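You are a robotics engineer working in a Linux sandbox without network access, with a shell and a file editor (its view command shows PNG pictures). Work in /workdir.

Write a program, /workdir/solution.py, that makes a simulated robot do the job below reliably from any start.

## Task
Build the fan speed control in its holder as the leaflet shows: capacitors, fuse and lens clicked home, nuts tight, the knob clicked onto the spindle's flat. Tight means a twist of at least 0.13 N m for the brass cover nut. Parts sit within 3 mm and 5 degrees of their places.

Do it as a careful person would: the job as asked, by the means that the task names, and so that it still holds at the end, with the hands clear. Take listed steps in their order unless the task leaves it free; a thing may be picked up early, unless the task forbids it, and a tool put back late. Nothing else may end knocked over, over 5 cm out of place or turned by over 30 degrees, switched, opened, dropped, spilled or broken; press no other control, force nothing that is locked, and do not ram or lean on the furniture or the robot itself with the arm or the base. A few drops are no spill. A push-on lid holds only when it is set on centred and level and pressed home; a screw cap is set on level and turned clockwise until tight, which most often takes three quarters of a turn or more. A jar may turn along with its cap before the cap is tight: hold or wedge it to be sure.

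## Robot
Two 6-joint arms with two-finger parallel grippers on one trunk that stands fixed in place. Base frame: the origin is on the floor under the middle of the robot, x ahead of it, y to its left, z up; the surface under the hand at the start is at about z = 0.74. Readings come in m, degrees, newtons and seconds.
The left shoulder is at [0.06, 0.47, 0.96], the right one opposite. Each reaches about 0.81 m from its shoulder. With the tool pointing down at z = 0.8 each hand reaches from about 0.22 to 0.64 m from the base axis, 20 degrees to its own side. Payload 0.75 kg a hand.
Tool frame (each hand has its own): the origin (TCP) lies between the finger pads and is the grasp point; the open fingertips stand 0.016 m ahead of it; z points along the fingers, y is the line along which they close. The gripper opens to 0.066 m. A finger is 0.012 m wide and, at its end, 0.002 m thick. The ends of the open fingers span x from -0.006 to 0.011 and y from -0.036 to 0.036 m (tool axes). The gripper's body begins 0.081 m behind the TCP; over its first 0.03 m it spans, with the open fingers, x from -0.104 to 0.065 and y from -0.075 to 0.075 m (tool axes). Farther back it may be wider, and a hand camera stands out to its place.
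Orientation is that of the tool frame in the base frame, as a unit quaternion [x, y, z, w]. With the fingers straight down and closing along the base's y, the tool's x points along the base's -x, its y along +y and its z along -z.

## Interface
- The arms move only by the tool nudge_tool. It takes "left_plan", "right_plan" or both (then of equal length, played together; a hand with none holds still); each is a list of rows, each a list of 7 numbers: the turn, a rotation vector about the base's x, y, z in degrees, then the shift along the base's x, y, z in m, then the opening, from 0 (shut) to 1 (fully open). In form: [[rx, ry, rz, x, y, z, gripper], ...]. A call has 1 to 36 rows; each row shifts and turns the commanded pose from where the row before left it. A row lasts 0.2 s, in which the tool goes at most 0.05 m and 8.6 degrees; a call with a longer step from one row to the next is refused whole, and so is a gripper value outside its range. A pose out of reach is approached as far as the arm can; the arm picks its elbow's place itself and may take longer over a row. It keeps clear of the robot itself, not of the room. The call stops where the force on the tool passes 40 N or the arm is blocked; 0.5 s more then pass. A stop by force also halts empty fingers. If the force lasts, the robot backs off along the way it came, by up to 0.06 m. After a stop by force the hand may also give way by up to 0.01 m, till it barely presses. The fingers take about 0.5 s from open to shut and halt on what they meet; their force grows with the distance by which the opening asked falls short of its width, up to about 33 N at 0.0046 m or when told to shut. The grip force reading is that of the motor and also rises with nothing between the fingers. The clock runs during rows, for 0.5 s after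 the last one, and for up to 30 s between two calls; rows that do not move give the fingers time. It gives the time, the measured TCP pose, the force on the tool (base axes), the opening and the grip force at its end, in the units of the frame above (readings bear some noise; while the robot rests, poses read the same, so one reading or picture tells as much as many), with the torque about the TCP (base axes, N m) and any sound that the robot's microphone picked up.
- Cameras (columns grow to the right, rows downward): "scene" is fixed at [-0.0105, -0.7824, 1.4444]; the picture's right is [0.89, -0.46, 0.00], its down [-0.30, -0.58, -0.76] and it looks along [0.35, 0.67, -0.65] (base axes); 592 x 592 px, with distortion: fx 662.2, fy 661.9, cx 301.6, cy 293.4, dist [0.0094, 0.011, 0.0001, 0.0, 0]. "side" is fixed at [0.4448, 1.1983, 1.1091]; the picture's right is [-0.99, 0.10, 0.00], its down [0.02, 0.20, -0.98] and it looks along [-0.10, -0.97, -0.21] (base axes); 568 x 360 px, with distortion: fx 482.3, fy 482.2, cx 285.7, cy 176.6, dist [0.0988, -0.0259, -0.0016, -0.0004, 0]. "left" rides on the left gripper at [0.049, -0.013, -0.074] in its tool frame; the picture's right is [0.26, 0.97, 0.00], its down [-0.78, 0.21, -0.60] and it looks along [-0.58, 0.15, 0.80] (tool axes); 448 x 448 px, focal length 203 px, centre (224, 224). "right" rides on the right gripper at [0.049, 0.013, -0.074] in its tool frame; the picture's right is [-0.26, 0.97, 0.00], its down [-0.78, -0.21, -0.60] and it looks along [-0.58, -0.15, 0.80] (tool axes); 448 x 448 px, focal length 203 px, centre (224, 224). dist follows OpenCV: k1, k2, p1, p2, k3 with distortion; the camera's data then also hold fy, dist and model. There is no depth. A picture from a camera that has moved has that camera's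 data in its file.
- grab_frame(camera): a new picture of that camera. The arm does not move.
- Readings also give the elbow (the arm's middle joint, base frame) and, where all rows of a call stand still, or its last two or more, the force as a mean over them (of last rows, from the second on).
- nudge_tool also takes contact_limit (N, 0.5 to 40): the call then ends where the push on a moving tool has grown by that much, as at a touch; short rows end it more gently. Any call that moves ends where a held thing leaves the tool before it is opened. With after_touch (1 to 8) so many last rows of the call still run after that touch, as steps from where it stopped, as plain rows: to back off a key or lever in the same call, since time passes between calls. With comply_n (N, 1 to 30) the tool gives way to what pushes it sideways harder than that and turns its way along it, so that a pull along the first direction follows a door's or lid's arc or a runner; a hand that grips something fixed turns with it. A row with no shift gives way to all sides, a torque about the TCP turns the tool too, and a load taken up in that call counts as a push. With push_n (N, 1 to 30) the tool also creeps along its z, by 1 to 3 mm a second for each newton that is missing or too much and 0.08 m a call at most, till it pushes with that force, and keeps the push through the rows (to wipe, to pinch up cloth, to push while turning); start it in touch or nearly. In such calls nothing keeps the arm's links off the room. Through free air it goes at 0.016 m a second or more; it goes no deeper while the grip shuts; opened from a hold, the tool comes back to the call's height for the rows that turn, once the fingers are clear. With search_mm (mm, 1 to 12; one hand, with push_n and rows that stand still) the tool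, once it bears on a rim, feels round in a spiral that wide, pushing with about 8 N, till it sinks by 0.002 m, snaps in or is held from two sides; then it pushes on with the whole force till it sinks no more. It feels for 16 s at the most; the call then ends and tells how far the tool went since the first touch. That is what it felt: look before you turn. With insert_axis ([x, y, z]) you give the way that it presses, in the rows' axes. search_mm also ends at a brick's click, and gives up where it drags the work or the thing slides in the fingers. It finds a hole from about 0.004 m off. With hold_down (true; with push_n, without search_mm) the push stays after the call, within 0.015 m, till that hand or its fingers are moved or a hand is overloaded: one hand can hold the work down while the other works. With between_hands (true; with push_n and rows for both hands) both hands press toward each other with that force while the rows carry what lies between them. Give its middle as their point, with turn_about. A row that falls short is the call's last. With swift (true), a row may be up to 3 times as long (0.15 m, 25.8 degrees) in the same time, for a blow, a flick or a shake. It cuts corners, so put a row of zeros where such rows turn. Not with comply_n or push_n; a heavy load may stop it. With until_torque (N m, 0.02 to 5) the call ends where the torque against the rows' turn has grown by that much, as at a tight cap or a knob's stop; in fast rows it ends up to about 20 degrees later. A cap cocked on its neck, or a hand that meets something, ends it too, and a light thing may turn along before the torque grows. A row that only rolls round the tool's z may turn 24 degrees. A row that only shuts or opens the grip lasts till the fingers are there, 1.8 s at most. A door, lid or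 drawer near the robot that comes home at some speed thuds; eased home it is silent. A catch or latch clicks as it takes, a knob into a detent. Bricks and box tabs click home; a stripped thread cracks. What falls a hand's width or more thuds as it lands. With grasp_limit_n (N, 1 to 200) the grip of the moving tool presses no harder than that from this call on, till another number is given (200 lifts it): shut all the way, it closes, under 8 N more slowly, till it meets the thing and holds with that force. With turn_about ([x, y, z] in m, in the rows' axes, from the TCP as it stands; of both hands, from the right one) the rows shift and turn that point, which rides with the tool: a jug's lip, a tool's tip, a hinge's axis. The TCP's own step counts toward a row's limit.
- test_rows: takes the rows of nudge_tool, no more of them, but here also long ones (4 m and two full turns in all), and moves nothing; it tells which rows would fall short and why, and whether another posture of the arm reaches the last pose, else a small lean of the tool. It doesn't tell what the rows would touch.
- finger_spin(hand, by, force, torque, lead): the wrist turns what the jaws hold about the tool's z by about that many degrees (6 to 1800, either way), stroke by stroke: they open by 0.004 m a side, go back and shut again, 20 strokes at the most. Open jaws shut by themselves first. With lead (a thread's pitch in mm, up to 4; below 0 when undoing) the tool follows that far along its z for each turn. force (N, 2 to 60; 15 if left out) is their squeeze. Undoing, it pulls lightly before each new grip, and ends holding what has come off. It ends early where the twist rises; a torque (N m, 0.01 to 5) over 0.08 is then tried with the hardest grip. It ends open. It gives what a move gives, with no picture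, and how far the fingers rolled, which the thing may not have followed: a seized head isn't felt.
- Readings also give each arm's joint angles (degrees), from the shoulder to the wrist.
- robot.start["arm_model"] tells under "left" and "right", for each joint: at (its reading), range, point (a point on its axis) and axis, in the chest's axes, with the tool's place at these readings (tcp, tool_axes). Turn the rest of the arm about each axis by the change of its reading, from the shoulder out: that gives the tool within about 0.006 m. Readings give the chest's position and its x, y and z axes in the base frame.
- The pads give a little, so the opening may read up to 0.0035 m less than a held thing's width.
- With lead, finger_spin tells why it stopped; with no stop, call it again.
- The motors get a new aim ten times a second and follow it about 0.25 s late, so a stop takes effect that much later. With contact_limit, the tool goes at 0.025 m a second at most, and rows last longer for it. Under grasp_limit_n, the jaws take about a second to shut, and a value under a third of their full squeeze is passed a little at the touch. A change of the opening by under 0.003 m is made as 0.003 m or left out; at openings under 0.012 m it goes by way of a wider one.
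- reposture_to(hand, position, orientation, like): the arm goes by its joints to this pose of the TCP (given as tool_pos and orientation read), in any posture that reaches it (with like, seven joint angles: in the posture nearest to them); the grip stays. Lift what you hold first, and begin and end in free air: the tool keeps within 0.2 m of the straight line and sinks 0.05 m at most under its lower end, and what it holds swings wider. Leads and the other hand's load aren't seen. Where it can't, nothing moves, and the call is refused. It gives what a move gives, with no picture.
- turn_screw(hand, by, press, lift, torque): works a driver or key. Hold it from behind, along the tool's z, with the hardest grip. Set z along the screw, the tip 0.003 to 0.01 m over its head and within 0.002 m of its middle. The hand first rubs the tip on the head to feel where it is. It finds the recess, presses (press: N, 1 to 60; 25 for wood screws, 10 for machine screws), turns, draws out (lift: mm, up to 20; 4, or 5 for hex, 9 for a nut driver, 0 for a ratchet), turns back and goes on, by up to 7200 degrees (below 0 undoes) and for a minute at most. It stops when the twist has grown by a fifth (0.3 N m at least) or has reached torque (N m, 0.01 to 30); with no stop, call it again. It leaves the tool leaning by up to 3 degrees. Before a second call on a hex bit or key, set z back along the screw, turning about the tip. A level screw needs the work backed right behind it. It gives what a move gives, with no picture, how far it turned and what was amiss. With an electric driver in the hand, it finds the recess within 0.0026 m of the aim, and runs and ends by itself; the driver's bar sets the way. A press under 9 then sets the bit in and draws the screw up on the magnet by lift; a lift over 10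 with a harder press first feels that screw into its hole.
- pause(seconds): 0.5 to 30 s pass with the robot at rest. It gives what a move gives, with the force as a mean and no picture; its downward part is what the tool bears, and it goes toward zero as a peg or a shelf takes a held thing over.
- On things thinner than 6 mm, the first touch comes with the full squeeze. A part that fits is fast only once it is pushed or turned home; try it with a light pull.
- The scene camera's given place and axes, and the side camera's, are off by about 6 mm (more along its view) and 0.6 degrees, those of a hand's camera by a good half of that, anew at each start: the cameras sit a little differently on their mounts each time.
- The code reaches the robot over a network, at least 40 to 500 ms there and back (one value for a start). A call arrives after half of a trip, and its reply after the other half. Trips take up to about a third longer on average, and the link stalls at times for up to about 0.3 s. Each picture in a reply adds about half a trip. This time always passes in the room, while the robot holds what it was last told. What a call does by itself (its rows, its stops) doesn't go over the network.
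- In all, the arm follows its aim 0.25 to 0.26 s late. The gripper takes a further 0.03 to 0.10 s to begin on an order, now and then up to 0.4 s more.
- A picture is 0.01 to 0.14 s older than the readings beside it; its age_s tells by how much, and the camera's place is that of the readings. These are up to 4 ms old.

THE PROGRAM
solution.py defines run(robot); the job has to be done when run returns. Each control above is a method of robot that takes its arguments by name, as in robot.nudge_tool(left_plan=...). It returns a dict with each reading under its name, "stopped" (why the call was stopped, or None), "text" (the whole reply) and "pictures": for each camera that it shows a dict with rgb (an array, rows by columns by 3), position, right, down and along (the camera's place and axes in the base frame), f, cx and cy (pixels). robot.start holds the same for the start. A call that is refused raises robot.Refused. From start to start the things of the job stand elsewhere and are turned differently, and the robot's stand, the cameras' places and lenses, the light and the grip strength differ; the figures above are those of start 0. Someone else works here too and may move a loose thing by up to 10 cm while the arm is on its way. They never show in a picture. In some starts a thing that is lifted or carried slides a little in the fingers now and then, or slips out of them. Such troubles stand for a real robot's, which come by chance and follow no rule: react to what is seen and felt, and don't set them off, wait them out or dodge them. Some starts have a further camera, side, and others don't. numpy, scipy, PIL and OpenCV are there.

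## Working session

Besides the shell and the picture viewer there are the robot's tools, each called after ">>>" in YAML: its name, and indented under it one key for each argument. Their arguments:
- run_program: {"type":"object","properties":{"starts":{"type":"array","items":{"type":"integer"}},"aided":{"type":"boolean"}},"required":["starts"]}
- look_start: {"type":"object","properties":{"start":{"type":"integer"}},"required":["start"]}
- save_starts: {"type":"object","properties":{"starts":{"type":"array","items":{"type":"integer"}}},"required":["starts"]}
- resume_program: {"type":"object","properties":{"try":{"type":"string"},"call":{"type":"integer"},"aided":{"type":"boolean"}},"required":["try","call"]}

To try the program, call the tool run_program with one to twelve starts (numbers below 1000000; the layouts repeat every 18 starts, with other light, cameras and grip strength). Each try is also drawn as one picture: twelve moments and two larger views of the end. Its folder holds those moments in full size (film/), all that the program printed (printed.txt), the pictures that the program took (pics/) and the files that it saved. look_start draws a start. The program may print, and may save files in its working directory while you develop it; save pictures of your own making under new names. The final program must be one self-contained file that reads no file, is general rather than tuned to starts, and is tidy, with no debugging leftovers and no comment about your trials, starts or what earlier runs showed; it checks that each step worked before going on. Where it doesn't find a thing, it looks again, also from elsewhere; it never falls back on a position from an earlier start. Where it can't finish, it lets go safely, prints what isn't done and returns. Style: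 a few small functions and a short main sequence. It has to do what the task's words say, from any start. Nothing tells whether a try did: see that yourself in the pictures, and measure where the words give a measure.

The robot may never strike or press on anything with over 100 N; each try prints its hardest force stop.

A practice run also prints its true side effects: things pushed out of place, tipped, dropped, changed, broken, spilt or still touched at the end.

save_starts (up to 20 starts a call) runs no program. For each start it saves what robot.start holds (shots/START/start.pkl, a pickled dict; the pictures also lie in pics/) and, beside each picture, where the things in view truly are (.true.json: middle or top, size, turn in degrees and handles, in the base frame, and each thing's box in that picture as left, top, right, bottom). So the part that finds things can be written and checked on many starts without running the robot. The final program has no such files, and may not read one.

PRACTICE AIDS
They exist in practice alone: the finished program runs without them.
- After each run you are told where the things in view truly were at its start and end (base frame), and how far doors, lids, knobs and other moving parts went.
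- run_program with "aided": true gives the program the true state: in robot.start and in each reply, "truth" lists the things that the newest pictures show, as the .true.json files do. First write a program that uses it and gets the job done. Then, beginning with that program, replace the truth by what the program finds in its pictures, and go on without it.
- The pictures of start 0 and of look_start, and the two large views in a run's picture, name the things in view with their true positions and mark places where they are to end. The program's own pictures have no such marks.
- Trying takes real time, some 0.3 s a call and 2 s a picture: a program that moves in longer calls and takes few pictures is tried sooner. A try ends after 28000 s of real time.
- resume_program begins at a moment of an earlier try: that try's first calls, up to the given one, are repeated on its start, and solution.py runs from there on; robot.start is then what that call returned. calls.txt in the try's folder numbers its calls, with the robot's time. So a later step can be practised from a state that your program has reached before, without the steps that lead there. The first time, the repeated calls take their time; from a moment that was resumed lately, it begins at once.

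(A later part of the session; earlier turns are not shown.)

>>> run_program:
  starts: [1,2,5,6,7,9,10,11,13,14,15,17]
  aided: true

```text
start 1: the program ran to its end; ended at 3787 s after 1467 calls; force stops 0; side effects: none; picture: runs/019_start1/film.png
truly, at the start (base frame, m): white contact disc middle [0.439, 0.241, 0.744], turned -16.0 degrees; wiper spindle middle [0.545, -0.19, 0.781], turned 72.0 degrees; pressure spring middle [0.624, -0.107, 0.746], turned -4.0 degrees; cream cover middle [0.582, 0.271, 0.763], turned -92.0 degrees; red film capacitor middle [0.433, -0.307, 0.745], turned 79.0 degrees; yellow film capacitor middle [0.444, 0.071, 0.746], turned 56.0 degrees; blue film capacitor middle [0.417, -0.264, 0.747], turned -14.0 degrees; porcelain fuse carrier middle [0.437, -0.212, 0.746], turned -61.0 degrees; brass cover nut middle [0.638, -0.337, 0.749], turned -51.0 degrees; brass cover nut middle [0.637, -0.219, 0.749], turned -147.0 degrees; red lamp lens middle [0.682, -0.303, 0.747], turned -85.0 degrees; black pointer knob middle [0.463, -0.011, 0.749], turned 153.0 degrees; speed control base middle [0.565, 0.03, 0.779], turned -90.0 degrees; speed control parts board middle [0.54, -0.235, 0.751], turned -90.0 degrees; speed control leaflet middle [0.721, 0.03, 0.887], turned -90.0 degrees
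truly, at the end (base frame, m): white contact disc middle [0.565, -0.008, 0.764], turned -90.0 degrees; wiper spindle middle [0.572, -0.007, 0.791], turned -90.0 degrees; cream cover middle [0.565, 0.031, 0.783], turned -90.0 degrees; red film capacitor middle [0.536, 0.072, 0.773], turned 90.0 degrees; yellow film capacitor middle [0.564, 0.073, 0.775], turned 90.0 degrees; blue film capacitor middle [0.593, 0.073, 0.776], turned 90.0 degrees; porcelain fuse carrier middle [0.565, 0.101, 0.775], turned 90.0 degrees; brass cover nut middle [0.521, 0.038, 0.81], turned 156.0 degrees; brass cover nut middle [0.609, 0.038, 0.81], turned 76.0 degrees; red lamp lens middle [0.581, 0.083, 0.805], turned -154.0 degrees; black pointer knob middle [0.565, -0.008, 0.818], turned -88.0 degrees; speed control parts board middle [0.541, -0.235, 0.751], turned -91.0 degrees
truly, parts that move: light switch rocker turns from -7 (shut) to 7 (open) degrees: 7 at the start, 7 to 7 on the way, 7 at the end

start 2: the program ran to its end; ended at 4192 s after 1628 calls; force stops 0; side effects: none; picture: runs/019_start2/film.png
truly, at the start (base frame, m): white contact disc middle [0.401, -0.059, 0.744], turned -154.0 degrees; wiper spindle middle [0.398, -0.123, 0.769], turned 37.0 degrees; pressure spring middle [0.503, -0.377, 0.748], turned 73.0 degrees; cream cover middle [0.516, 0.289, 0.763], turned -93.0 degrees; red film capacitor middle [0.374, 0.15, 0.745], turned -137.0 degrees; yellow film capacitor middle [0.436, -0.388, 0.746], turned 21.0 degrees; blue film capacitor middle [0.356, -0.34, 0.747], turned 91.0 degrees; porcelain fuse carrier middle [0.5, -0.14, 0.758], turned -153.0 degrees; brass cover nut middle [0.425, 0.01, 0.749], turned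 41.0 degrees; brass cover nut middle [0.58, -0.123, 0.749], turned -22.0 degrees; red lamp lens middle [0.404, -0.236, 0.747], turned -100.0 degrees; black pointer knob middle [0.571, -0.377, 0.749], turned 36.0 degrees; speed control base middle [0.515, 0.03, 0.779], turned -90.0 degrees; speed control parts board middle [0.49, -0.235, 0.751], turned -90.0 degrees; speed control leaflet middle [0.671, 0.03, 0.887], turned -90.0 degrees
truly, at the end (base frame, m): white contact disc middle [0.515, -0.007, 0.764], turned -89.0 degrees; wiper spindle middle [0.522, -0.006, 0.791], turned -83.0 degrees; pressure spring middle [0.515, -0.007, 0.786], turned 1.0 degrees; cream cover middle [0.514, 0.031, 0.783], turned -91.0 degrees; red film capacitor middle [0.487, 0.073, 0.773], turned 89.0 degrees; yellow film capacitor middle [0.515, 0.073, 0.775], turned -91.0 degrees; blue film capacitor middle [0.544, 0.072, 0.776], turned 89.0 degrees; porcelain fuse carrier middle [0.516, 0.101, 0.775], turned 89.0 degrees; brass cover nut middle [0.559, 0.038, 0.81], turned -155.0 degrees; brass cover nut middle [0.471, 0.039, 0.81], turned 171.0 degrees; red lamp lens middle [0.531, 0.083, 0.805], turned -30.0 degrees; black pointer knob middle [0.514, -0.007, 0.818], turned -94.0 degrees; speed control parts board middle [0.489, -0.235, 0.751], turned -90.0 degrees

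start 5: the program ran to its end; ended at 3132 s after 1195 calls; force stops 0; side effects: none; picture: runs/019_start5/film.png
truly, at the start (base frame, m): white contact disc middle [0.355, 0.063, 0.744], turned -129.0 degrees; wiper spindle middle [0.545, -0.431, 0.769], turned 115.0 degrees; pressure spring middle [0.543, -0.466, 0.748], turned 26.0 degrees; cream cover middle [0.459, 0.278, 0.763], turned 138.0 degrees; red film capacitor middle [0.43, 0.043, 0.749], turned -167.0 degrees; yellow film capacitor middle [0.54, -0.366, 0.746], turned -96.0 degrees; blue film capacitor middle [0.41, -0.501, 0.747], turned 8.0 degrees; porcelain fuse carrier middle [0.312, -0.213, 0.746], turned -104.0 degrees; brass cover nut middle [0.367, -0.05, 0.749], turned 120.0 degrees; brass cover nut middle [0.449, -0.424, 0.761], turned 23.0 degrees; red lamp lens middle [0.401, -0.228, 0.759], turned -141.0 degrees; black pointer knob middle [0.524, -0.248, 0.757], turned 129.0 degrees; speed control parts board middle [0.44, -0.335, 0.751], turned -90.0 degrees; speed control base middle [0.465, -0.07, 0.779], turned -90.0 degrees; speed control leaflet middle [0.621, -0.07, 0.887], turned -90.0 degrees
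truly, at the end (base frame, m): white contact disc middle [0.465, -0.108, 0.764], turned -90.0 degrees; wiper spindle middle [0.472, -0.108, 0.791], turned -90.0 degrees; pressure spring middle [0.465, -0.108, 0.786], turned -55.0 degrees; cream cover middle [0.464, -0.07, 0.783], turned -91.0 degrees; red film capacitor middle [0.436, -0.028, 0.773], turned 89.0 degrees; yellow film capacitor middle [0.464, -0.028, 0.775], turned 89.0 degrees; blue film capacitor middle [0.493, -0.029, 0.776], turned 89.0 degrees; porcelain fuse carrier middle [0.465, 0.001, 0.775], turned 89.0 degrees; brass cover nut middle [0.509, -0.063, 0.81], turned 133.0 degrees; brass cover nut middle [0.421, -0.062, 0.81], turned 162.0 degrees; red lamp lens middle [0.481, -0.018, 0.805], turned -63.0 degrees; black pointer knob middle [0.465, -0.108, 0.818], turned -88.0 degrees; speed control parts board middle [0.439, -0.335, 0.751], turned -90.0 degrees; motor parts board middle [0.385, 0.745, 0.752], turned -90.0 degrees

start 6: the program ran to its end; ended at 2780 s after 1096 calls; force stops 0; side effects: none; picture: runs/019_start6/film.png
truly, at the start (base frame, m): white contact disc middle [0.366, 0.168, 0.744], turned -126.0 degrees; wiper spindle middle [0.333, -0.144, 0.769], turned -149.0 degrees; pressure spring middle [0.572, -0.459, 0.748], turned -109.0 degrees; cream cover middle [0.476, 0.178, 0.763], turned -90.0 degrees; red film capacitor middle [0.412, -0.498, 0.745], turned 90.0 degrees; yellow film capacitor middle [0.322, -0.093, 0.746], turned -36.0 degrees; blue film capacitor middle [0.515, -0.204, 0.75], turned 167.0 degrees; porcelain fuse carrier middle [0.342, -0.195, 0.746], turned -162.0 degrees; brass cover nut middle [0.549, -0.36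, 0.749], turned -22.0 degrees; brass cover nut middle [0.409, -0.39, 0.761], turned 177.0 degrees; red lamp lens middle [0.331, -0.376, 0.747], turned 87.0 degrees; black pointer knob middle [0.332, -0.329, 0.749], turned -161.0 degrees; speed control base middle [0.465, -0.07, 0.779], turned -90.0 degrees; speed control parts board middle [0.44, -0.335, 0.751], turned -90.0 degrees; speed control leaflet middle [0.626, -0.057, 0.887], turned -90.0 degrees
truly, at the end (base frame, m): white contact disc middle [0.465, -0.108, 0.764], turned -90.0 degrees; wiper spindle middle [0.472, -0.108, 0.791], turned -90.0 degrees; pressure spring middle [0.465, -0.108, 0.786], turned 21.0 degrees; cream cover middle [0.464, -0.071, 0.783], turned -91.0 degrees; red film capacitor middle [0.436, -0.029, 0.773], turned 90.0 degrees; yellow film capacitor middle [0.464, -0.029, 0.775], turned 90.0 degrees; blue film capacitor middle [0.493, -0.029, 0.776], turned 90.0 degrees; porcelain fuse carrier middle [0.464, 0.0, 0.775], turned 90.0 degrees; brass cover nut middle [0.509, -0.063, 0.81], turned 145.0 degrees; brass cover nut middle [0.421, -0.062, 0.81], turned 127.0 degrees; red lamp lens middle [0.48, -0.019, 0.805], turned -62.0 degrees; black pointer knob middle [0.464, -0.108, 0.818], turned -91.0 degrees; speed control parts board middle [0.44, -0.335, 0.751], turned -90.0 degrees; motor parts board middle [0.385, 0.745, 0.752], turned -90.0 degrees

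start 7: the program ran to its end; ended at 1867 s after 662 calls; force stops 0; side effects: none; picture: runs/019_start7/film.png
truly, at the start (base frame, m): white contact disc middle [0.432, 0.097, 0.744], turned -117.0 degrees; wiper spindle middle [0.453, -0.165, 0.769], turned -13.0 degrees; pressure spring middle [0.396, 0.122, 0.746], turned -119.0 degrees; cream cover middle [0.515, 0.315, 0.763], turned 69.0 degrees; red film capacitor middle [0.477, -0.099, 0.745], turned -107.0 degrees; yellow film capacitor middle [0.598, -0.308, 0.758], turned -173.0 degrees; blue film capacitor middle [0.579, -0.389, 0.747], turned -164.0 degrees; porcelain fuse carrier middle [0.621, -0.132, 0.755], turned 0.0 degrees; brass cover nut middle [0.422, -0.248, 0.749], turned 54.0 degrees; brass cover nut middle [0.554, -0.201, 0.761], turned -139.0 degrees; red lamp lens middle [0.516, -0.224, 0.759], turned -151.0 degrees; black pointer knob middle [0.435, -0.103, 0.749], turned 10.0 degrees; speed control parts board middle [0.54, -0.235, 0.751], turned -90.0 degrees; speed control base middle [0.565, 0.03, 0.779], turned -90.0 degrees; speed control leaflet middle [0.718, 0.047, 0.887], turned -91.0 degrees
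truly, at the end (base frame, m): white contact disc middle [0.565, -0.007, 0.764], turned -89.0 degrees; wiper spindle middle [0.572, -0.008, 0.791], turned -90.0 degrees; pressure spring middle [0.394, 0.123, 0.746], turned -128.0 degrees; cream cover middle [0.515, 0.315, 0.763], turned 69.0 degrees; red film capacitor middle [0.536, 0.072, 0.773], turned 90.0 degrees; yellow film capacitor middle [0.564, 0.072, 0.775], turned 90.0 degrees; blue film capacitor middle [0.593, 0.072, 0.776], turned 90.0 degrees; porcelain fuse carrier middle [0.564, 0.101, 0.775], turned 90.0 degrees; brass cover nut middle [0.422, -0.248, 0.749], turned 54.0 degrees; brass cover nut middle [0.553, -0.203, 0.761], turned -139.0 degrees; red lamp lens middle [0.515, -0.226, 0.759], turned -151.0 degrees; black pointer knob middle [0.429, -0.106, 0.749], turned 5.0 degrees; speed control base middle [0.565, 0.03, 0.779], turned -90.0 degrees; speed control parts board middle [0.539, -0.237, 0.751], turned -90.0 degrees; speed control leaflet middle [0.718, 0.047, 0.887], turned -91.0 degrees

start 9: the program ran to its end; ended at 1572 s after 570 calls; force stops 0; side effects: none; picture: runs/019_start9/film.png
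truly, at the start (base frame, m): white contact disc middle [0.465, 0.225, 0.744], turned 130.0 degrees; wiper spindle middle [0.417, -0.23, 0.769], turned -173.0 degrees; pressure spring middle [0.632, -0.245, 0.748], turned -32.0 degrees; cream cover middle [0.629, 0.441, 0.763], turned 31.0 degrees; red film capacitor middle [0.541, -0.15, 0.757], turned 171.0 degrees; yellow film capacitor middle [0.438, 0.016, 0.746], turned -161.0 degrees; blue film capacitor middle [0.452, -0.278, 0.754], turned -161.0 degrees; porcelain fuse carrier middle [0.654, -0.298, 0.746], turned 95.0 degrees; brass cover nut middle [0.632, -0.179, 0.749], turned -145.0 degrees; brass cover nut middle [0.49, -0.348, 0.749], turned 124.0 degrees; red lamp lens middle [0.571, -0.339, 0.747], turned -65.0 degrees; black pointer knob middle [0.612, -0.04, 0.749], turned 28.0 degrees; speed control parts board middle [0.54, -0.185, 0.751], turned -90.0 degrees; speed control base middle [0.565, 0.08, 0.779], turned -90.0 degrees; speed control leaflet middle [0.721, 0.08, 0.887], turned -90.0 degrees
truly, at the end (base frame, m): white contact disc middle [0.566, 0.042, 0.764], turned -90.0 degrees; wiper spindle middle [0.573, 0.042, 0.791], turned -97.0 degrees; pressure spring middle [0.557, 0.021, 0.777], turned 49.0 degrees; cream cover middle [0.629, 0.441, 0.763], turned 31.0 degrees; red film capacitor middle [0.536, 0.122, 0.773], turned 90.0 degrees; yellow film capacitor middle [0.564, 0.123, 0.775], turned 90.0 degrees; blue film capacitor middle [0.593, 0.123, 0.776], turned -90.0 degrees; porcelain fuse carrier middle [0.565, 0.151, 0.775], turned 90.0 degrees; brass cover nut middle [0.632, -0.179, 0.749], turned -145.0 degrees; brass cover nut middle [0.49, -0.348, 0.749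], turned 124.0 degrees; red lamp lens middle [0.571, -0.339, 0.747], turned -65.0 degrees; black pointer knob middle [0.612, -0.04, 0.749], turned 28.0 degrees; speed control base middle [0.565, 0.08, 0.779], turned -90.0 degrees; speed control leaflet middle [0.721, 0.08, 0.887], turned -90.0 degrees; speed control parts board middle [0.539, -0.185, 0.751], turned -90.0 degrees
truly, parts that move: light switch rocker turns from -7 (shut) to 7 (open) degrees: 7 at the start, 7 to 7 on the way, 7 at the end

start 10: the program ran to its end; ended at 1970 s after 739 calls; force stops 4, the hardest at 40 N; side effects: rg nut is still touched; picture: runs/019_start10/film.png
truly, at the start (base frame, m): white contact disc middle [0.386, -0.096, 0.744], turned -3.0 degrees; wiper spindle middle [0.463, -0.398, 0.781], turned -23.0 degrees; pressure spring middle [0.488, -0.468, 0.76], turned -1.0 degrees; cream cover middle [0.532, 0.274, 0.763], turned -62.0 degrees; red film capacitor middle [0.63, -0.327, 0.745], turned 103.0 degrees; yellow film capacitor middle [0.459, -0.21, 0.746], turned -162.0 degrees; blue film capacitor middle [0.399, -0.279, 0.759], turned 3.0 degrees; porcelain fuse carrier middle [0.396, -0.184, 0.746], turned 50.0 degrees; brass cover nut middle [0.354, 0.054, 0.749], turned -143.0 degrees; brass cover nut middle [0.402, -0.009, 0.749], turned 51.0 degrees; red lamp lens middle [0.485, -0.341, 0.759], turned 97.0 degrees; black pointer knob middle [0.551, -0.254, 0.757], turned -77.0 degrees; speed control parts board middle [0.47, -0.363, 0.751], turned -88.0 degrees; speed control base middle [0.515, -0.07, 0.779], turned -90.0 degrees; speed control leaflet middle [0.664, -0.06, 0.887], turned -90.0 degrees
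truly, at the end (base frame, m): white contact disc middle [0.396, 0.074, 0.754], turned -52.0 degrees; wiper spindle middle [0.403, 0.078, 0.781], turned -57.0 degrees; pressure spring middle [0.396, 0.074, 0.776], turned -34.0 degrees; cream cover middle [0.374, 0.105, 0.773], turned -53.0 degrees; yellow film capacitor middle [0.348, 0.137, 0.765], turned -53.0 degrees; blue film capacitor middle [0.371, 0.155, 0.766], turned 127.0 degrees; porcelain fuse carrier middle [0.331, 0.161, 0.765], turned 127.0 degrees; brass cover nut middle [0.404, 0.137, 0.804], turned 31.0 degrees; brass cover nut middle [0.334, 0.085, 0.8], turned -176.0 degrees; red lamp lens middle [0.485, -0.341, 0.759], turned 97.0 degrees; black pointer knob middle [0.551, -0.254, 0.757], turned -77.0 degrees; speed control base middle [0.374, 0.105, 0.769], turned -53.0 degrees; speed control leaflet middle [0.667, -0.064, 0.887], turned -89.0 degrees; speed control parts board middle [0.47, -0.363, 0.751], turned -88.0 degrees
truly, parts that move: light switch rocker turns from -7 (shut) to 7 (open) degrees: 7 at the start, 7 to 7 on the way, 7 at the end

start 11: the program ran to its end; ended at 3817 s after 1518 calls; force stops 0; side effects: none; picture: runs/019_start11/film.png
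truly, at the start (base frame, m): white contact disc middle [0.427, 0.123, 0.744], turned -162.0 degrees; wiper spindle middle [0.616, -0.318, 0.769], turned -167.0 degrees; pressure spring middle [0.535, -0.355, 0.76], turned 12.0 degrees; cream cover middle [0.535, 0.332, 0.763], turned 34.0 degrees; red film capacitor middle [0.465, -0.417, 0.757], turned 9.0 degrees; yellow film capacitor middle [0.423, 0.027, 0.746], turned -28.0 degrees; blue film capacitor middle [0.622, -0.373, 0.747], turned -159.0 degrees; porcelain fuse carrier middle [0.568, -0.41, 0.75], turned -35.0 degrees; brass cover nut middle [0.374, -0.135, 0.749], turned -53.0 degrees; brass cover nut middle [0.356, -0.207, 0.749], turned 13.0 degrees; red lamp lens middle [0.379, -0.018, 0.747], turned -36.0 degrees; black pointer knob middle [0.411, -0.439, 0.756], turned 5.0 degrees; speed control parts board middle [0.489, -0.318, 0.751], turned -98.0 degrees; speed control base middle [0.515, -0.02, 0.779], turned -90.0 degrees; speed control leaflet middle [0.671, -0.058, 0.887], turned -89.0 degrees
truly, at the end (base frame, m): white contact disc middle [0.515, -0.058, 0.764], turned -89.0 degrees; wiper spindle middle [0.522, -0.058, 0.791], turned -87.0 degrees; pressure spring middle [0.515, -0.058, 0.786], turned -175.0 degrees; cream cover middle [0.515, -0.02, 0.783], turned -90.0 degrees; red film capacitor middle [0.487, 0.022, 0.773], turned 89.0 degrees; yellow film capacitor middle [0.515, 0.022, 0.775], turned -91.0 degrees; blue film capacitor middle [0.544, 0.022, 0.776], turned 89.0 degrees; porcelain fuse carrier middle [0.516, 0.051, 0.775], turned 89.0 degrees; brass cover nut middle [0.471, -0.012, 0.81], turned -139.0 degrees; brass cover nut middle [0.559, -0.013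, 0.81], turned -155.0 degrees; red lamp lens middle [0.531, 0.032, 0.805], turned -102.0 degrees; black pointer knob middle [0.515, -0.058, 0.818], turned -91.0 degrees; speed control parts board middle [0.488, -0.318, 0.751], turned -99.0 degrees
truly, parts that move: light switch rocker turns from -7 (shut) to 7 (open) degrees: 7 at the start, 7 to 7 on the way, 7 at the end

start 13: the program ran to its end; ended at 1875 s after 633 calls; force stops 0; side effects: rg yellow is still touched; picture: runs/019_start13/film.png
truly, at the start (base frame, m): white contact disc middle [0.44, -0.001, 0.744], turned 162.0 degrees; wiper spindle middle [0.48, -0.114, 0.769], turned 151.0 degrees; pressure spring middle [0.65, -0.426, 0.748], turned -120.0 degrees; cream cover middle [0.522, 0.265, 0.763], turned 158.0 degrees; red film capacitor middle [0.669, -0.31, 0.745], turned 115.0 degrees; yellow film capacitor middle [0.41, -0.099, 0.746], turned 49.0 degrees; blue film capacitor middle [0.525, -0.362, 0.759], turned 134.0 degrees; porcelain fuse carrier middle [0.429, -0.352, 0.746], turned -170.0 degrees; brass cover nut middle [0.642, -0.372, 0.749], turned 84.0 degrees; brass cover nut middle [0.414, -0.294, 0.749], turned -145.0 degrees; red lamp lens middle [0.478, -0.276, 0.759], turned 61.0 degrees; black pointer knob middle [0.57, -0.141, 0.749], turned 166.0 degrees; speed control parts board middle [0.54, -0.285, 0.751], turned -90.0 degrees; speed control base middle [0.565, -0.02, 0.779], turned -90.0 degrees; speed control leaflet middle [0.723, 0.065, 0.887], turned -91.0 degrees
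truly, at the end (base frame, m): white contact disc middle [0.44, -0.001, 0.744], turned 162.0 degrees; wiper spindle middle [0.48, -0.114, 0.769], turned 151.0 degrees; pressure spring middle [0.65, -0.426, 0.748], turned -120.0 degrees; cream cover middle [0.522, 0.265, 0.763], turned 158.0 degrees; red film capacitor middle [0.669, -0.31, 0.745], turned 115.0 degrees; yellow film capacitor middle [0.559, 0.027, 0.814], turned -88.0 degrees; blue film capacitor middle [0.593, 0.022, 0.776], turned 90.0 degrees; porcelain fuse carrier middle [0.429, -0.352, 0.746], turned -170.0 degrees; brass cover nut middle [0.642, -0.372, 0.749], turned 84.0 degrees; brass cover nut middle [0.414, -0.294, 0.749], turned -145.0 degrees; red lamp lens middle [0.478, -0.276, 0.759], turned 61.0 degrees; black pointer knob middle [0.57, -0.141, 0.749], turned 166.0 degrees; speed control base middle [0.565, -0.02, 0.779], turned -90.0 degrees; speed control leaflet middle [0.723, 0.065, 0.887], turned -91.0 degrees; speed control parts board middle [0.54, -0.285, 0.751], turned -90.0 degrees
truly, parts that move: light switch rocker turns from -7 (shut) to 7 (open) degrees: 7 at the start, 7 to 7 on the way, 7 at the end

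start 14: the program ran to its end; ended at 4016 s after 1487 calls; force stops 0; side effects: none; picture: runs/019_start14/film.png
truly, at the start (base frame, m): white contact disc middle [0.488, 0.089, 0.744], turned -162.0 degrees; wiper spindle middle [0.585, -0.305, 0.769], turned -106.0 degrees; pressure spring middle [0.374, -0.154, 0.748], turned 99.0 degrees; cream cover middle [0.512, 0.283, 0.763], turned 82.0 degrees; red film capacitor middle [0.629, -0.383, 0.745], turned -40.0 degrees; yellow film capacitor middle [0.583, -0.468, 0.746], turned 148.0 degrees; blue film capacitor middle [0.398, -0.439, 0.754], turned -128.0 degrees; porcelain fuse carrier middle [0.565, -0.182, 0.748], turned -89.0 degrees; brass cover nut middle [0.517, -0.511, 0.749], turned -101.0 degrees; brass cover nut middle [0.582, -0.22, 0.749], turned 5.0 degrees; red lamp lens middle [0.395, -0.21, 0.747], turned 170.0 degrees; black pointer knob middle [0.384, -0.107, 0.749], turned 8.0 degrees; speed control base middle [0.515, -0.07, 0.779], turned -90.0 degrees; speed control parts board middle [0.49, -0.335, 0.751], turned -90.0 degrees; speed control leaflet middle [0.666, -0.036, 0.887], turned -91.0 degrees
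truly, at the end (base frame, m): white contact disc middle [0.515, -0.109, 0.764], turned -90.0 degrees; wiper spindle middle [0.522, -0.108, 0.791], turned -85.0 degrees; pressure spring middle [0.515, -0.109, 0.786], turned 139.0 degrees; cream cover middle [0.515, -0.071, 0.783], turned -90.0 degrees; red film capacitor middle [0.485, -0.028, 0.773], turned 90.0 degrees; yellow film capacitor middle [0.513, -0.029, 0.775], turned -90.0 degrees; blue film capacitor middle [0.542, -0.029, 0.776], turned 90.0 degrees; porcelain fuse carrier middle [0.514, 0.0, 0.775], turned 90.0 degrees; brass cover nut middle [0.559, -0.063, 0.81], turned -143.0 degrees; brass cover nut middle [0.471, -0.063, 0.81], turned 53.0 degrees; red lamp lens middle [0.531, -0.019, 0.805], turned -134.0 degrees; black pointer knob middle [0.515, -0.109, 0.818], turned -91.0 degrees; speed control parts board middle [0.49, -0.335, 0.751], turned -90.0 degrees

start 15: the program ran to its end; ended at 864 s after 271 calls; force stops 0; side effects: none; picture: runs/019_start15/film.png
truly, at the start (base frame, m): white contact disc middle [0.358, 0.128, 0.744], turned 7.0 degrees; wiper spindle middle [0.318, -0.17, 0.769], turned -30.0 degrees; pressure spring middle [0.536, -0.33, 0.748], turned 179.0 degrees; cream cover middle [0.406, 0.286, 0.763], turned -112.0 degrees; red film capacitor middle [0.388, -0.167, 0.757], turned -96.0 degrees; yellow film capacitor middle [0.322, 0.008, 0.746], turned 27.0 degrees; blue film capacitor middle [0.531, -0.418, 0.747], turned -54.0 degrees; porcelain fuse carrier middle [0.583, -0.314, 0.746], turned -69.0 degrees; brass cover nut middle [0.367, -0.064, 0.749], turned 135.0 degrees; brass cover nut middle [0.451, -0.247, 0.761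], turned -75.0 degrees; red lamp lens middle [0.313, -0.271, 0.747], turned 22.0 degrees; black pointer knob middle [0.346, -0.354, 0.749], turned 58.0 degrees; speed control base middle [0.465, -0.02, 0.779], turned -90.0 degrees; speed control parts board middle [0.44, -0.285, 0.751], turned -90.0 degrees; speed control leaflet middle [0.618, -0.043, 0.887], turned -88.0 degrees
truly, at the end (base frame, m): white contact disc middle [0.358, 0.128, 0.744], turned 7.0 degrees; wiper spindle middle [0.318, -0.17, 0.769], turned -30.0 degrees; pressure spring middle [0.536, -0.33, 0.748], turned 179.0 degrees; cream cover middle [0.406, 0.286, 0.763], turned -112.0 degrees; red film capacitor middle [0.436, 0.021, 0.773], turned 91.0 degrees; yellow film capacitor middle [0.464, 0.022, 0.775], turned 91.0 degrees; blue film capacitor middle [0.493, 0.022, 0.776], turned -89.0 degrees; porcelain fuse carrier middle [0.583, -0.314, 0.746], turned -69.0 degrees; brass cover nut middle [0.367, -0.064, 0.749], turned 135.0 degrees; brass cover nut middle [0.453, -0.248, 0.761], turned -25.0 degrees; red lamp lens middle [0.313, -0.271, 0.747], turned 22.0 degrees; black pointer knob middle [0.346, -0.354, 0.749], turned 58.0 degrees; speed control parts board middle [0.44, -0.285, 0.751], turned -90.0 degrees; speed control leaflet middle [0.618, -0.043, 0.887], turned -88.0 degrees; speed control base middle [0.465, -0.02, 0.779], turned -89.0 degrees

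start 17: the program ran to its end; ended at 3195 s after 1240 calls; force stops 0; side effects: none; picture: runs/019_start17/film.png
truly, at the start (base frame, m): white contact disc middle [0.408, -0.097, 0.744], turned -116.0 degrees; wiper spindle middle [0.647, -0.306, 0.769], turned 74.0 degrees; pressure spring middle [0.453, -0.461, 0.748], turned 0.0 degrees; cream cover middle [0.504, 0.209, 0.763], turned 77.0 degrees; red film capacitor middle [0.529, -0.265, 0.757], turned 148.0 degrees; yellow film capacitor middle [0.467, -0.003, 0.746], turned -34.0 degrees; blue film capacitor middle [0.632, -0.373, 0.75], turned 68.0 degrees; porcelain fuse carrier middle [0.651, -0.433, 0.746], turned 5.0 degrees; brass cover nut middle [0.42, -0.189, 0.749], turned 101.0 degrees; brass cover nut middle [0.476, -0.084, 0.749], turned 33.0 degrees; red lamp lens middle [0.609, -0.477, 0.747], turned 128.0 degrees; black pointer knob middle [0.435, -0.286, 0.749], turned -45.0 degrees; speed control parts board middle [0.54, -0.335, 0.751], turned -90.0 degrees; speed control base middle [0.565, -0.07, 0.779], turned -90.0 degrees; speed control leaflet middle [0.722, -0.053, 0.887], turned -89.0 degrees
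truly, at the end (base frame, m): white contact disc middle [0.565, -0.108, 0.764], turned -90.0 degrees; wiper spindle middle [0.572, -0.109, 0.791], turned -95.0 degrees; pressure spring middle [0.565, -0.108, 0.786], turned 117.0 degrees; cream cover middle [0.564, -0.071, 0.783], turned -90.0 degrees; red film capacitor middle [0.536, -0.028, 0.773], turned 90.0 degrees; yellow film capacitor middle [0.564, -0.028, 0.775], turned 90.0 degrees; blue film capacitor middle [0.593, -0.029, 0.776], turned 90.0 degrees; porcelain fuse carrier middle [0.565, 0.001, 0.775], turned 90.0 degrees; brass cover nut middle [0.609, -0.063, 0.81], turned 120.0 degrees; brass cover nut middle [0.521, -0.062, 0.81], turned 146.0 degrees; red lamp lens middle [0.581, -0.019, 0.805], turned 89.0 degrees; black pointer knob middle [0.565, -0.108, 0.818], turned -91.0 degrees; speed control parts board middle [0.539, -0.335, 0.751], turned -90.0 degrees
truly, parts that move: light switch rocker turns from -7 (shut) to 7 (open) degrees: 7 at the start, 7 to 7 on the way, 7 at the end
```

```bash
cd /workdir; awk 'NR%6==1' tmp/mon.txt | tr '\n' ';'; echo; for s in 1 2 5 6 7 9 10 11 13 14 15 17; do echo "== $s"; grep -E "SETBACK|ABORT|Traceback|Error|^real|STOPPED|thud|built|Not fitted" runs/019_start$s/printed.txt | cut -c1-130; grep -E "CK .* done" runs/019_start$s/printed.txt | awk '{printf "%s:%s ", $5, $1}'; echo; done
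```

```text
19:18:22 350 3634 0.79;19:24:23 2167 1817 13.75;19:30:24 3027 957 23.12;19:36:26 2958 1025 20.84;19:42:27 3101 882 7.35;19:48:28 3292 692 4.10;19:54:29 3054 930 2.59;20:00:29 3050 933 1.84;20:06:29 2807 1176 2.49;20:12:30 2336 1648 0.34;20:18:30 2119 1864 0.30;20:24:30 2105 1879 0.32;20:30:30 2092 1892 0.78;20:36:31 2095 1889 0.18;20:42:31 2093 1891 0.12;20:48:31 1847 2137 0.13;20:54:32 1406 2578 0.10;21:00:32 1345 2639 0.06;21:06:32 1155 2829 0.12;21:12:32 896 3087 0.06;21:18:32 391 3593 0.27;
== 1
  906 SETBACK the red capacitor does not go home
 1533 SETBACK the spring has turned in the fingers
 1631 SETBACK the fingers missed the spring
 1678 SETBACK the fingers missed the spring
The fan speed control is built.
real 6049.314353942871 cpu 495.27078476
blue:373 yellow:562 red:1021 fuse:1203 contact:1285 spindle:1440 spring:1878 cover:1996 near:2533 far:3430 lens:3615 knob:3778 
== 2
 1846 SETBACK the cover does not go home
 3622 SETBACK the far nut does not come tight
The fan speed control is built.
real 6903.788214921951 cpu 424.285091315
blue:545 yellow:724 red:880 fuse:1286 contact:1396 spindle:1491 spring:1600 cover:1969 near:2726 far:3998 lens:4088 knob:4183 
== 5
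The fan speed control is built.
real 5648.591239690781 cpu 554.29105779
blue:310 yellow:654 red:763 fuse:950 contact:1042 spindle:1179 spring:1330 cover:1500 near:2331 far:2947 lens:3032 knob:3126 
== 6
The fan speed control is built.
real 5227.506363391876 cpu 545.265606769
blue:372 yellow:676 red:750 fuse:1039 contact:1140 spindle:1214 spring:1329 cover:1479 near:2051 far:2614 lens:2696 knob:2771 
== 7
  296 SETBACK the blue capacitor is not where it was
 1037 SETBACK no free way for the right arm
 1113 SETBACK no free way for the right arm
 1600 SETBACK the spring is not to be seen
 1719 SETBACK the spring is not to be seen
 1774 SETBACK the spring is not to be seen
 1867 SETBACK the spring is not to be seen
ABORT ('SETBACK', 6)
real 2899.7543222904205 cpu 461.267114428
blue:403 yellow:679 red:850 fuse:1332 contact:1446 spindle:1549 
== 9
 1166 SETBACK the spring has turned in the fingers
 1368 SETBACK the spring does not sit right
 1477 SETBACK the spring is not to be seen
 1571 SETBACK the spring is not to be seen
ABORT ('SETBACK', 6)
real 2595.3313546180725 cpu 318.080026374
blue:424 yellow:581 red:736 fuse:924 contact:1010 spindle:1114 
== 10
 1155 SETBACK the cover is not where it was
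 1951 STOPPED stopped in row 3 (left hand): the force on the tool passed its limit at 40 N (the readings are from after the stop);
 1951 SETBACK the left arm met with trouble: stopped in row 3 (left hand): the force on the tool passed its limit at 40 N (the rea
 1956 STOPPED stopped in row 3 (left hand): the force on the tool passed its limit at 40 N (the readings are from after the stop);
 1956 SETBACK the left arm met with trouble: stopped in row 3 (left hand): the force on the tool passed its limit at 40 N (the rea
 1959 STOPPED stopped in row 5 (left hand): the force on the tool passed its limit at 40 N (the readings are from after the stop);
 1959 SETBACK the left arm met with trouble: stopped in row 5 (left hand): the force on the tool passed its limit at 40 N (the rea
 1970 STOPPED stopped in row 7 (left hand): the force on the tool passed its limit at 40 N (the readings are from after the stop);
 1970 SETBACK the left arm met with trouble: stopped in row 7 (left hand): the force on the tool passed its limit at 40 N (the rea
ABORT ('SETBACK', 9)
real 3516.689972639084 cpu 341.662136803
blue:300 yellow:463 red:637 fuse:775 contact:869 spindle:945 spring:1063 cover:1277 near:1761 
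== 11
 1039 STOPPED stopped in row 4 (right hand): the held thing left the tool; the commanded pose is now the measured one
 1039 SETBACK the right arm met with trouble: stopped in row 4 (right hand): the held thing left the tool; the commanded pose is n
 1422 SETBACK the cover has turned in the fingers
 1500 STOPPED stopped in row 17 (right hand): the held thing left the tool; the commanded pose is now the measured one
 1500 SETBACK the right arm met with trouble: stopped in row 17 (right hand): the held thing left the tool; the commanded pose is 
 2412 SETBACK the near nut does not come tight
 3488 SETBACK the far nut does not come tight
The fan speed control is built.
real 6533.47604060173 cpu 385.462223643
blue:428 yellow:658 red:733 fuse:991 contact:1148 spindle:1250 spring:1351 cover:1602 near:2510 far:3612 lens:3718 knob:3808 
== 13
  885 SETBACK the yellow capacitor does not go home
 1215 SETBACK the yellow capacitor does not go home
 1551 SETBACK the yellow capacitor does not go home
 1875 SETBACK the yellow capacitor does not go home
ABORT ('SETBACK', 1)
real 2943.5601370334625 cpu 285.535235809
blue:396 
== 14
 1134 SETBACK the contact disc does not go home
 1338 SETBACK the spindle does not sit right
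 1419 SETBACK the spindle does not sit right
 2746 SETBACK the far nut does not go home
 3709 SETBACK the far nut does not come tight
The fan speed control is built.
real 6832.259192705154 cpu 439.266785924
blue:433 yellow:596 red:697 fuse:857 contact:1245 spindle:1437 spring:1541 cover:1717 near:2391 far:3836 lens:3911 knob:4007 
== 15
  770 SETBACK no free way for the right arm
  796 SETBACK no free way for the right arm
  828 SETBACK no free way for the right arm
  864 SETBACK no free way for the right arm
ABORT ('SETBACK', 3)
real 1905.2854146957397 cpu 319.684883174
blue:442 yellow:620 red:752 
== 17
The fan speed control is built.
real 5309.684368848801 cpu 410.269413204
blue:391 yellow:658 red:845 fuse:1261 contact:1349 spindle:1505 spring:1608 cover:1784 near:2258 far:3021 lens:3111 knob:3188 
```

```bash
cd /workdir && w(){ awk -v a=$2 -v b=$3 '$1+0>=a && $1+0<=b' runs/019_start$1/printed.txt | grep -v -E "stroke|assembly" | cut -c1-170 | sed 's/  */ /g'; }; w 10 1761 1975
```

```text
 1761 CK 669 done near nut
 1781 inspect far nut 3 0.67 0.62
 1781 off far nut 235.36 -60.4 90.21
 1781 carry far nut left 17.6 h-143 t38 low h-60 t52 top True
 1792 approach far nut 0.62 [ 0.87 0.28 -0.17 -0. 0. -0.19]
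 1801 gripped 16.4 17.6
 1804 load far nut 1 [0.44 0.49 0.53] [ 0.31 -0.05 0.16 0.04 0. 0.06]
 1819 load far nut 0 [0.64 0.68 0.77] [ 0. -0. 0. -0. -0. -0.]
 1830 load far nut 0 [0.61 0.63 0.77] [-0. -0. -0. -0. 0. -0.]
 1836 peck [0. 0.] [ 0.29 -1.69 13.17 0.06 -0.21 -0.28] [-9.3 7.9 7.5]
 1841 peck [-0. 0.] [ 0.07 -0.19 11.86 0.62 -0.12 -0.06] [-8. 7.9 5.9]
 1843 press 5 7.17 [-1.7 1.4 7.3]
 1851 peck [ 0. -0.] [ 1.45 -0.94 13.62 0.13 -0.36 0.42] [ 3.4 -2.6 5.1]
 1856 peck [0.43 0.56] [-1.7 1.97 7.62 1.22 0.52 0.15] [-4.2 3.3 2.4]
 1858 lowered 7.5 7.32 [-2.1 1. 3.8]
 1860 lowered 10.0 7.23 [-5.6 5.7 6.2]
 1862 press 5 7.36 [-4.7 4.8 9.7]
 1870 peck [-0.89 -0.16] [-1.2 1.58 7.29 0.6 0.54 0.19] [-3.8 2.9 4.5]
 1872 lowered 7.5 7.28 [-2.8 4.9 3.9]
 1874 lowered 10.0 7.29 [-8.6 8.5 8. ]
 1876 press 5 7.07 [-2.8 3. 8.6]
 1884 peck [ 0.93 -0.59] [-0.22 0.73 7.2 0.34 0.09 0.34] [-5.9 5.8 5.7]
 1886 lowered 7.5 7.18 [-8.9 8.1 5.9]
 1888 lowered 10.0 7.09 [-10. 10.5 8.5]
 1890 press 5 7.08 [-7.2 7.7 11.4]
 1898 peck [-0.34 1.26] [-0.51 1.77 7.58 0.65 0.18 0.39] [-3.2 3.4 4.5]
 1900 lowered 7.5 7.56 [-2.5 1.5 4.6]
 1902 lowered 10.0 7.58 [-7. 6.7 7.7]
 1904 press 5 7.39 [-2.7 3. 7.7]
 1912 peck [-0.69 -1.33] [-0.2 0.32 7.4 -0.08 0.1 -0.14] [-0.4 1.2 4.2]
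 1914 lowered 7.5 7.4 [-3. 4.2 6.3]
 1916 lowered 10.0 7.38 [-4.9 6. 7.6]
 1918 press 5 7.36 [-7.7 8.6 11.5]
 1926 peck [1.6 0.58] [ 0.04 0.25 7.49 0.22 -0.14 0.13] [-2.5 3.5 5.2]
 1928 lowered 7.5 7.48 [-6. 5.6 5.6]
 1930 lowered 10.0 7.37 [-7.1 8.9 8.8]
 1932 press 5 7.38 [-7.8 8.7 11.2]
 1940 peck [-1.76 0.73] [-1.41 0.93 7.79 0.63 0.14 -0.12] [-4.8 4.6 4. ]
 1942 lowered 7.5 7.71 [-6.6 5.2 4.4]
 1944 lowered 10.0 7.72 [-5.5 5.2 6.3]
 1946 press 5 7.85 [-3.6 4. 6.9]
 1951 STOPPED stopped in row 3 (left hand): the force on the tool passed its limit at 40 N (the readings are from after the stop); the commanded pose is now the measured 
 1951 SETBACK the left arm met with trouble: stopped in row 3 (left hand): the force on the tool passed its limit at 40 N (the readings are from after the stop); the comm
 1951 CK 734 setback
 1956 STOPPED stopped in row 3 (left hand): the force on the tool passed its limit at 40 N (the readings are from after the stop); the commanded pose is now the measured 
 1956 SETBACK the left arm met with trouble: stopped in row 3 (left hand): the force on the tool passed its limit at 40 N (the readings are from after the stop); the comm
 1956 CK 736 setback
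 1959 STOPPED stopped in row 5 (left hand): the force on the tool passed its limit at 40 N (the readings are from after the stop); the commanded pose is now the measured 
 1959 SETBACK the left arm met with trouble: stopped in row 5 (left hand): the force on the tool passed its limit at 40 N (the readings are from after the stop); the comm
 1959 CK 737 setback
 1970 STOPPED stopped in row 7 (left hand): the force on the tool passed its limit at 40 N (the readings are from after the stop); the commanded pose is now the measured 
 1970 SETBACK the left arm met with trouble: stopped in row 7 (left hand): the force on the tool passed its limit at 40 N (the readings are from after the stop); the comm
```

View /workdir/runs/019_start10/film.png

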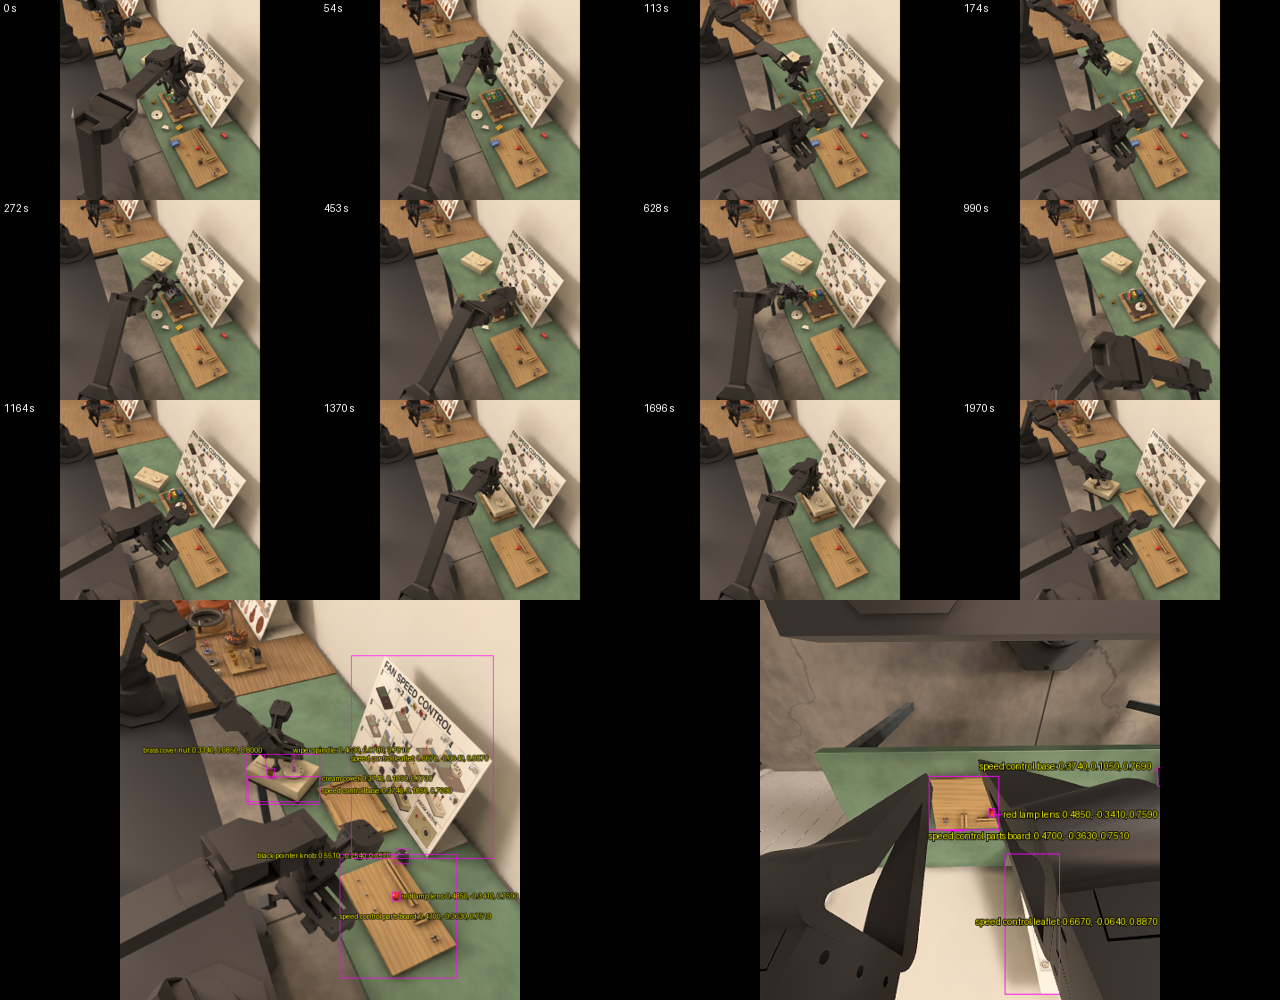

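```bash
cd /workdir && cat > tmp/e2.py <<'E'
import re,sys,glob
# landings and ends of non-click seats
for f in sorted(glob.glob('runs/01[79]_start*/printed.txt')):
    part=None; seq=[]
    for l in open(f):
        w=l.split()
        if len(w)<2: continue
        if w[1]=='carry': part=' '.join(w[2:4]); seq=[]
        if w[1]=='peck':
            v=re.findall(r'\[([^\]]*)\]',l); seq.append('P%.1f'%float(v[1].split()[2]))
        if w[1]=='press': seq.append('%.1f'%float(w[3]))
        if w[1] in('off','SETBACK') and seq and sys.argv[1] in part:
            print(f[5:16].ljust(12),part,' '.join(seq),'|',' '.join(w[1:])[:60]); seq=[]
E
./py tmp/e2.py nut
```

```text
017_start12  near nut P9.5 4.9 | off near nut 0.66 4.54 0.31
017_start16  near nut P8.9 5.2 | off near nut 0.72 5.19 0.34
017_start4/  near nut P10.5 5.6 | off near nut 0.86 4.5 0.33
017_start8/  near nut P9.8 5.3 | off near nut 0.85 4.88 1.53
017_start8/  far nut P7.4 4.7 | off far nut 0.61 4.61 0.89
017_start8/  far nut P9.8 9.7 P9.8 9.6 P10.2 10.0 P10.3 9.9 P10.2 9.9 P10.3 10.2 P10.2 10.1 P10.3 10.2 P10.5 10.3 P10.6 10.4 P10.7 10.6 P10.8 P10.8 10.7 P10.8 10.6 P10.7 10.5 P11.0 10.7 P11.0 10.8 P10.9 10.8 P11.0 P11.1 11.1 P11.1 10.9 P11.0 P11.2 P11.4 11.3 | SETBACK the far nut does not go home
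019_start1/  near nut P12.2 6.9 | off near nut 0.83 5.38 0.33
019_start1/  far nut P11.0 5.7 | off far nut 0.85 4.71 0.2
019_start10  near nut P7.4 5.9 | off near nut 1.29 4.47 0.88
019_start10  far nut P13.2 P11.9 7.2 P13.6 P7.6 7.4 P7.3 7.1 P7.2 7.1 P7.6 7.4 P7.4 7.4 P7.5 7.4 P7.8 7.8 | SETBACK the left arm met with trouble: stopped in row 3 (lef
019_start11  near nut P12.3 P12.1 P10.7 6.2 | off near nut 0.65 4.77 0.72
019_start11  far nut P10.3 5.5 | off far nut 1.15 4.93 1.21
019_start14  near nut P7.6 5.5 | off near nut 0.3 4.76 0.34
019_start14  far nut P12.8 12.4 P12.0 11.7 P8.9 7.8 P8.7 7.7 P8.4 7.8 P11.8 8.0 P12.0 8.1 P10.1 8.0 P12.1 11.6 P12.5 7.7 P12.5 11.3 P8.7 7.2 P9.1 7.1 P11.7 11.2 P9.5 7.2 P11.6 P8.4 7.3 P9.7 7.2 P11.7 11.3 P13.3 P12.5 12.1 P9.6 7.1 P12.9 | SETBACK the far nut does not go home
019_start14  far nut P6.2 4.6 | off far nut 0.81 4.75 1.27
019_start17  near nut P6.8 5.1 | off near nut 1.34 4.68 0.22
019_start17  far nut P8.1 4.4 | off far nut 0.39 4.74 0.79
019_start2/  near nut P10.4 5.4 | off near nut 0.37 4.8 1.07
019_start2/  far nut P7.5 5.5 | off far nut 1.13 4.8 0.64
019_start5/  near nut P9.9 4.9 | off near nut 1.5 4.73 0.87
019_start5/  far nut P9.0 6.4 | off far nut 0.98 4.55 1.52
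019_start6/  near nut P10.8 5.4 | off near nut 0.72 5.03 0.43
019_start6/  far nut P8.2 6.4 | off far nut 0.88 4.7 0.45
```

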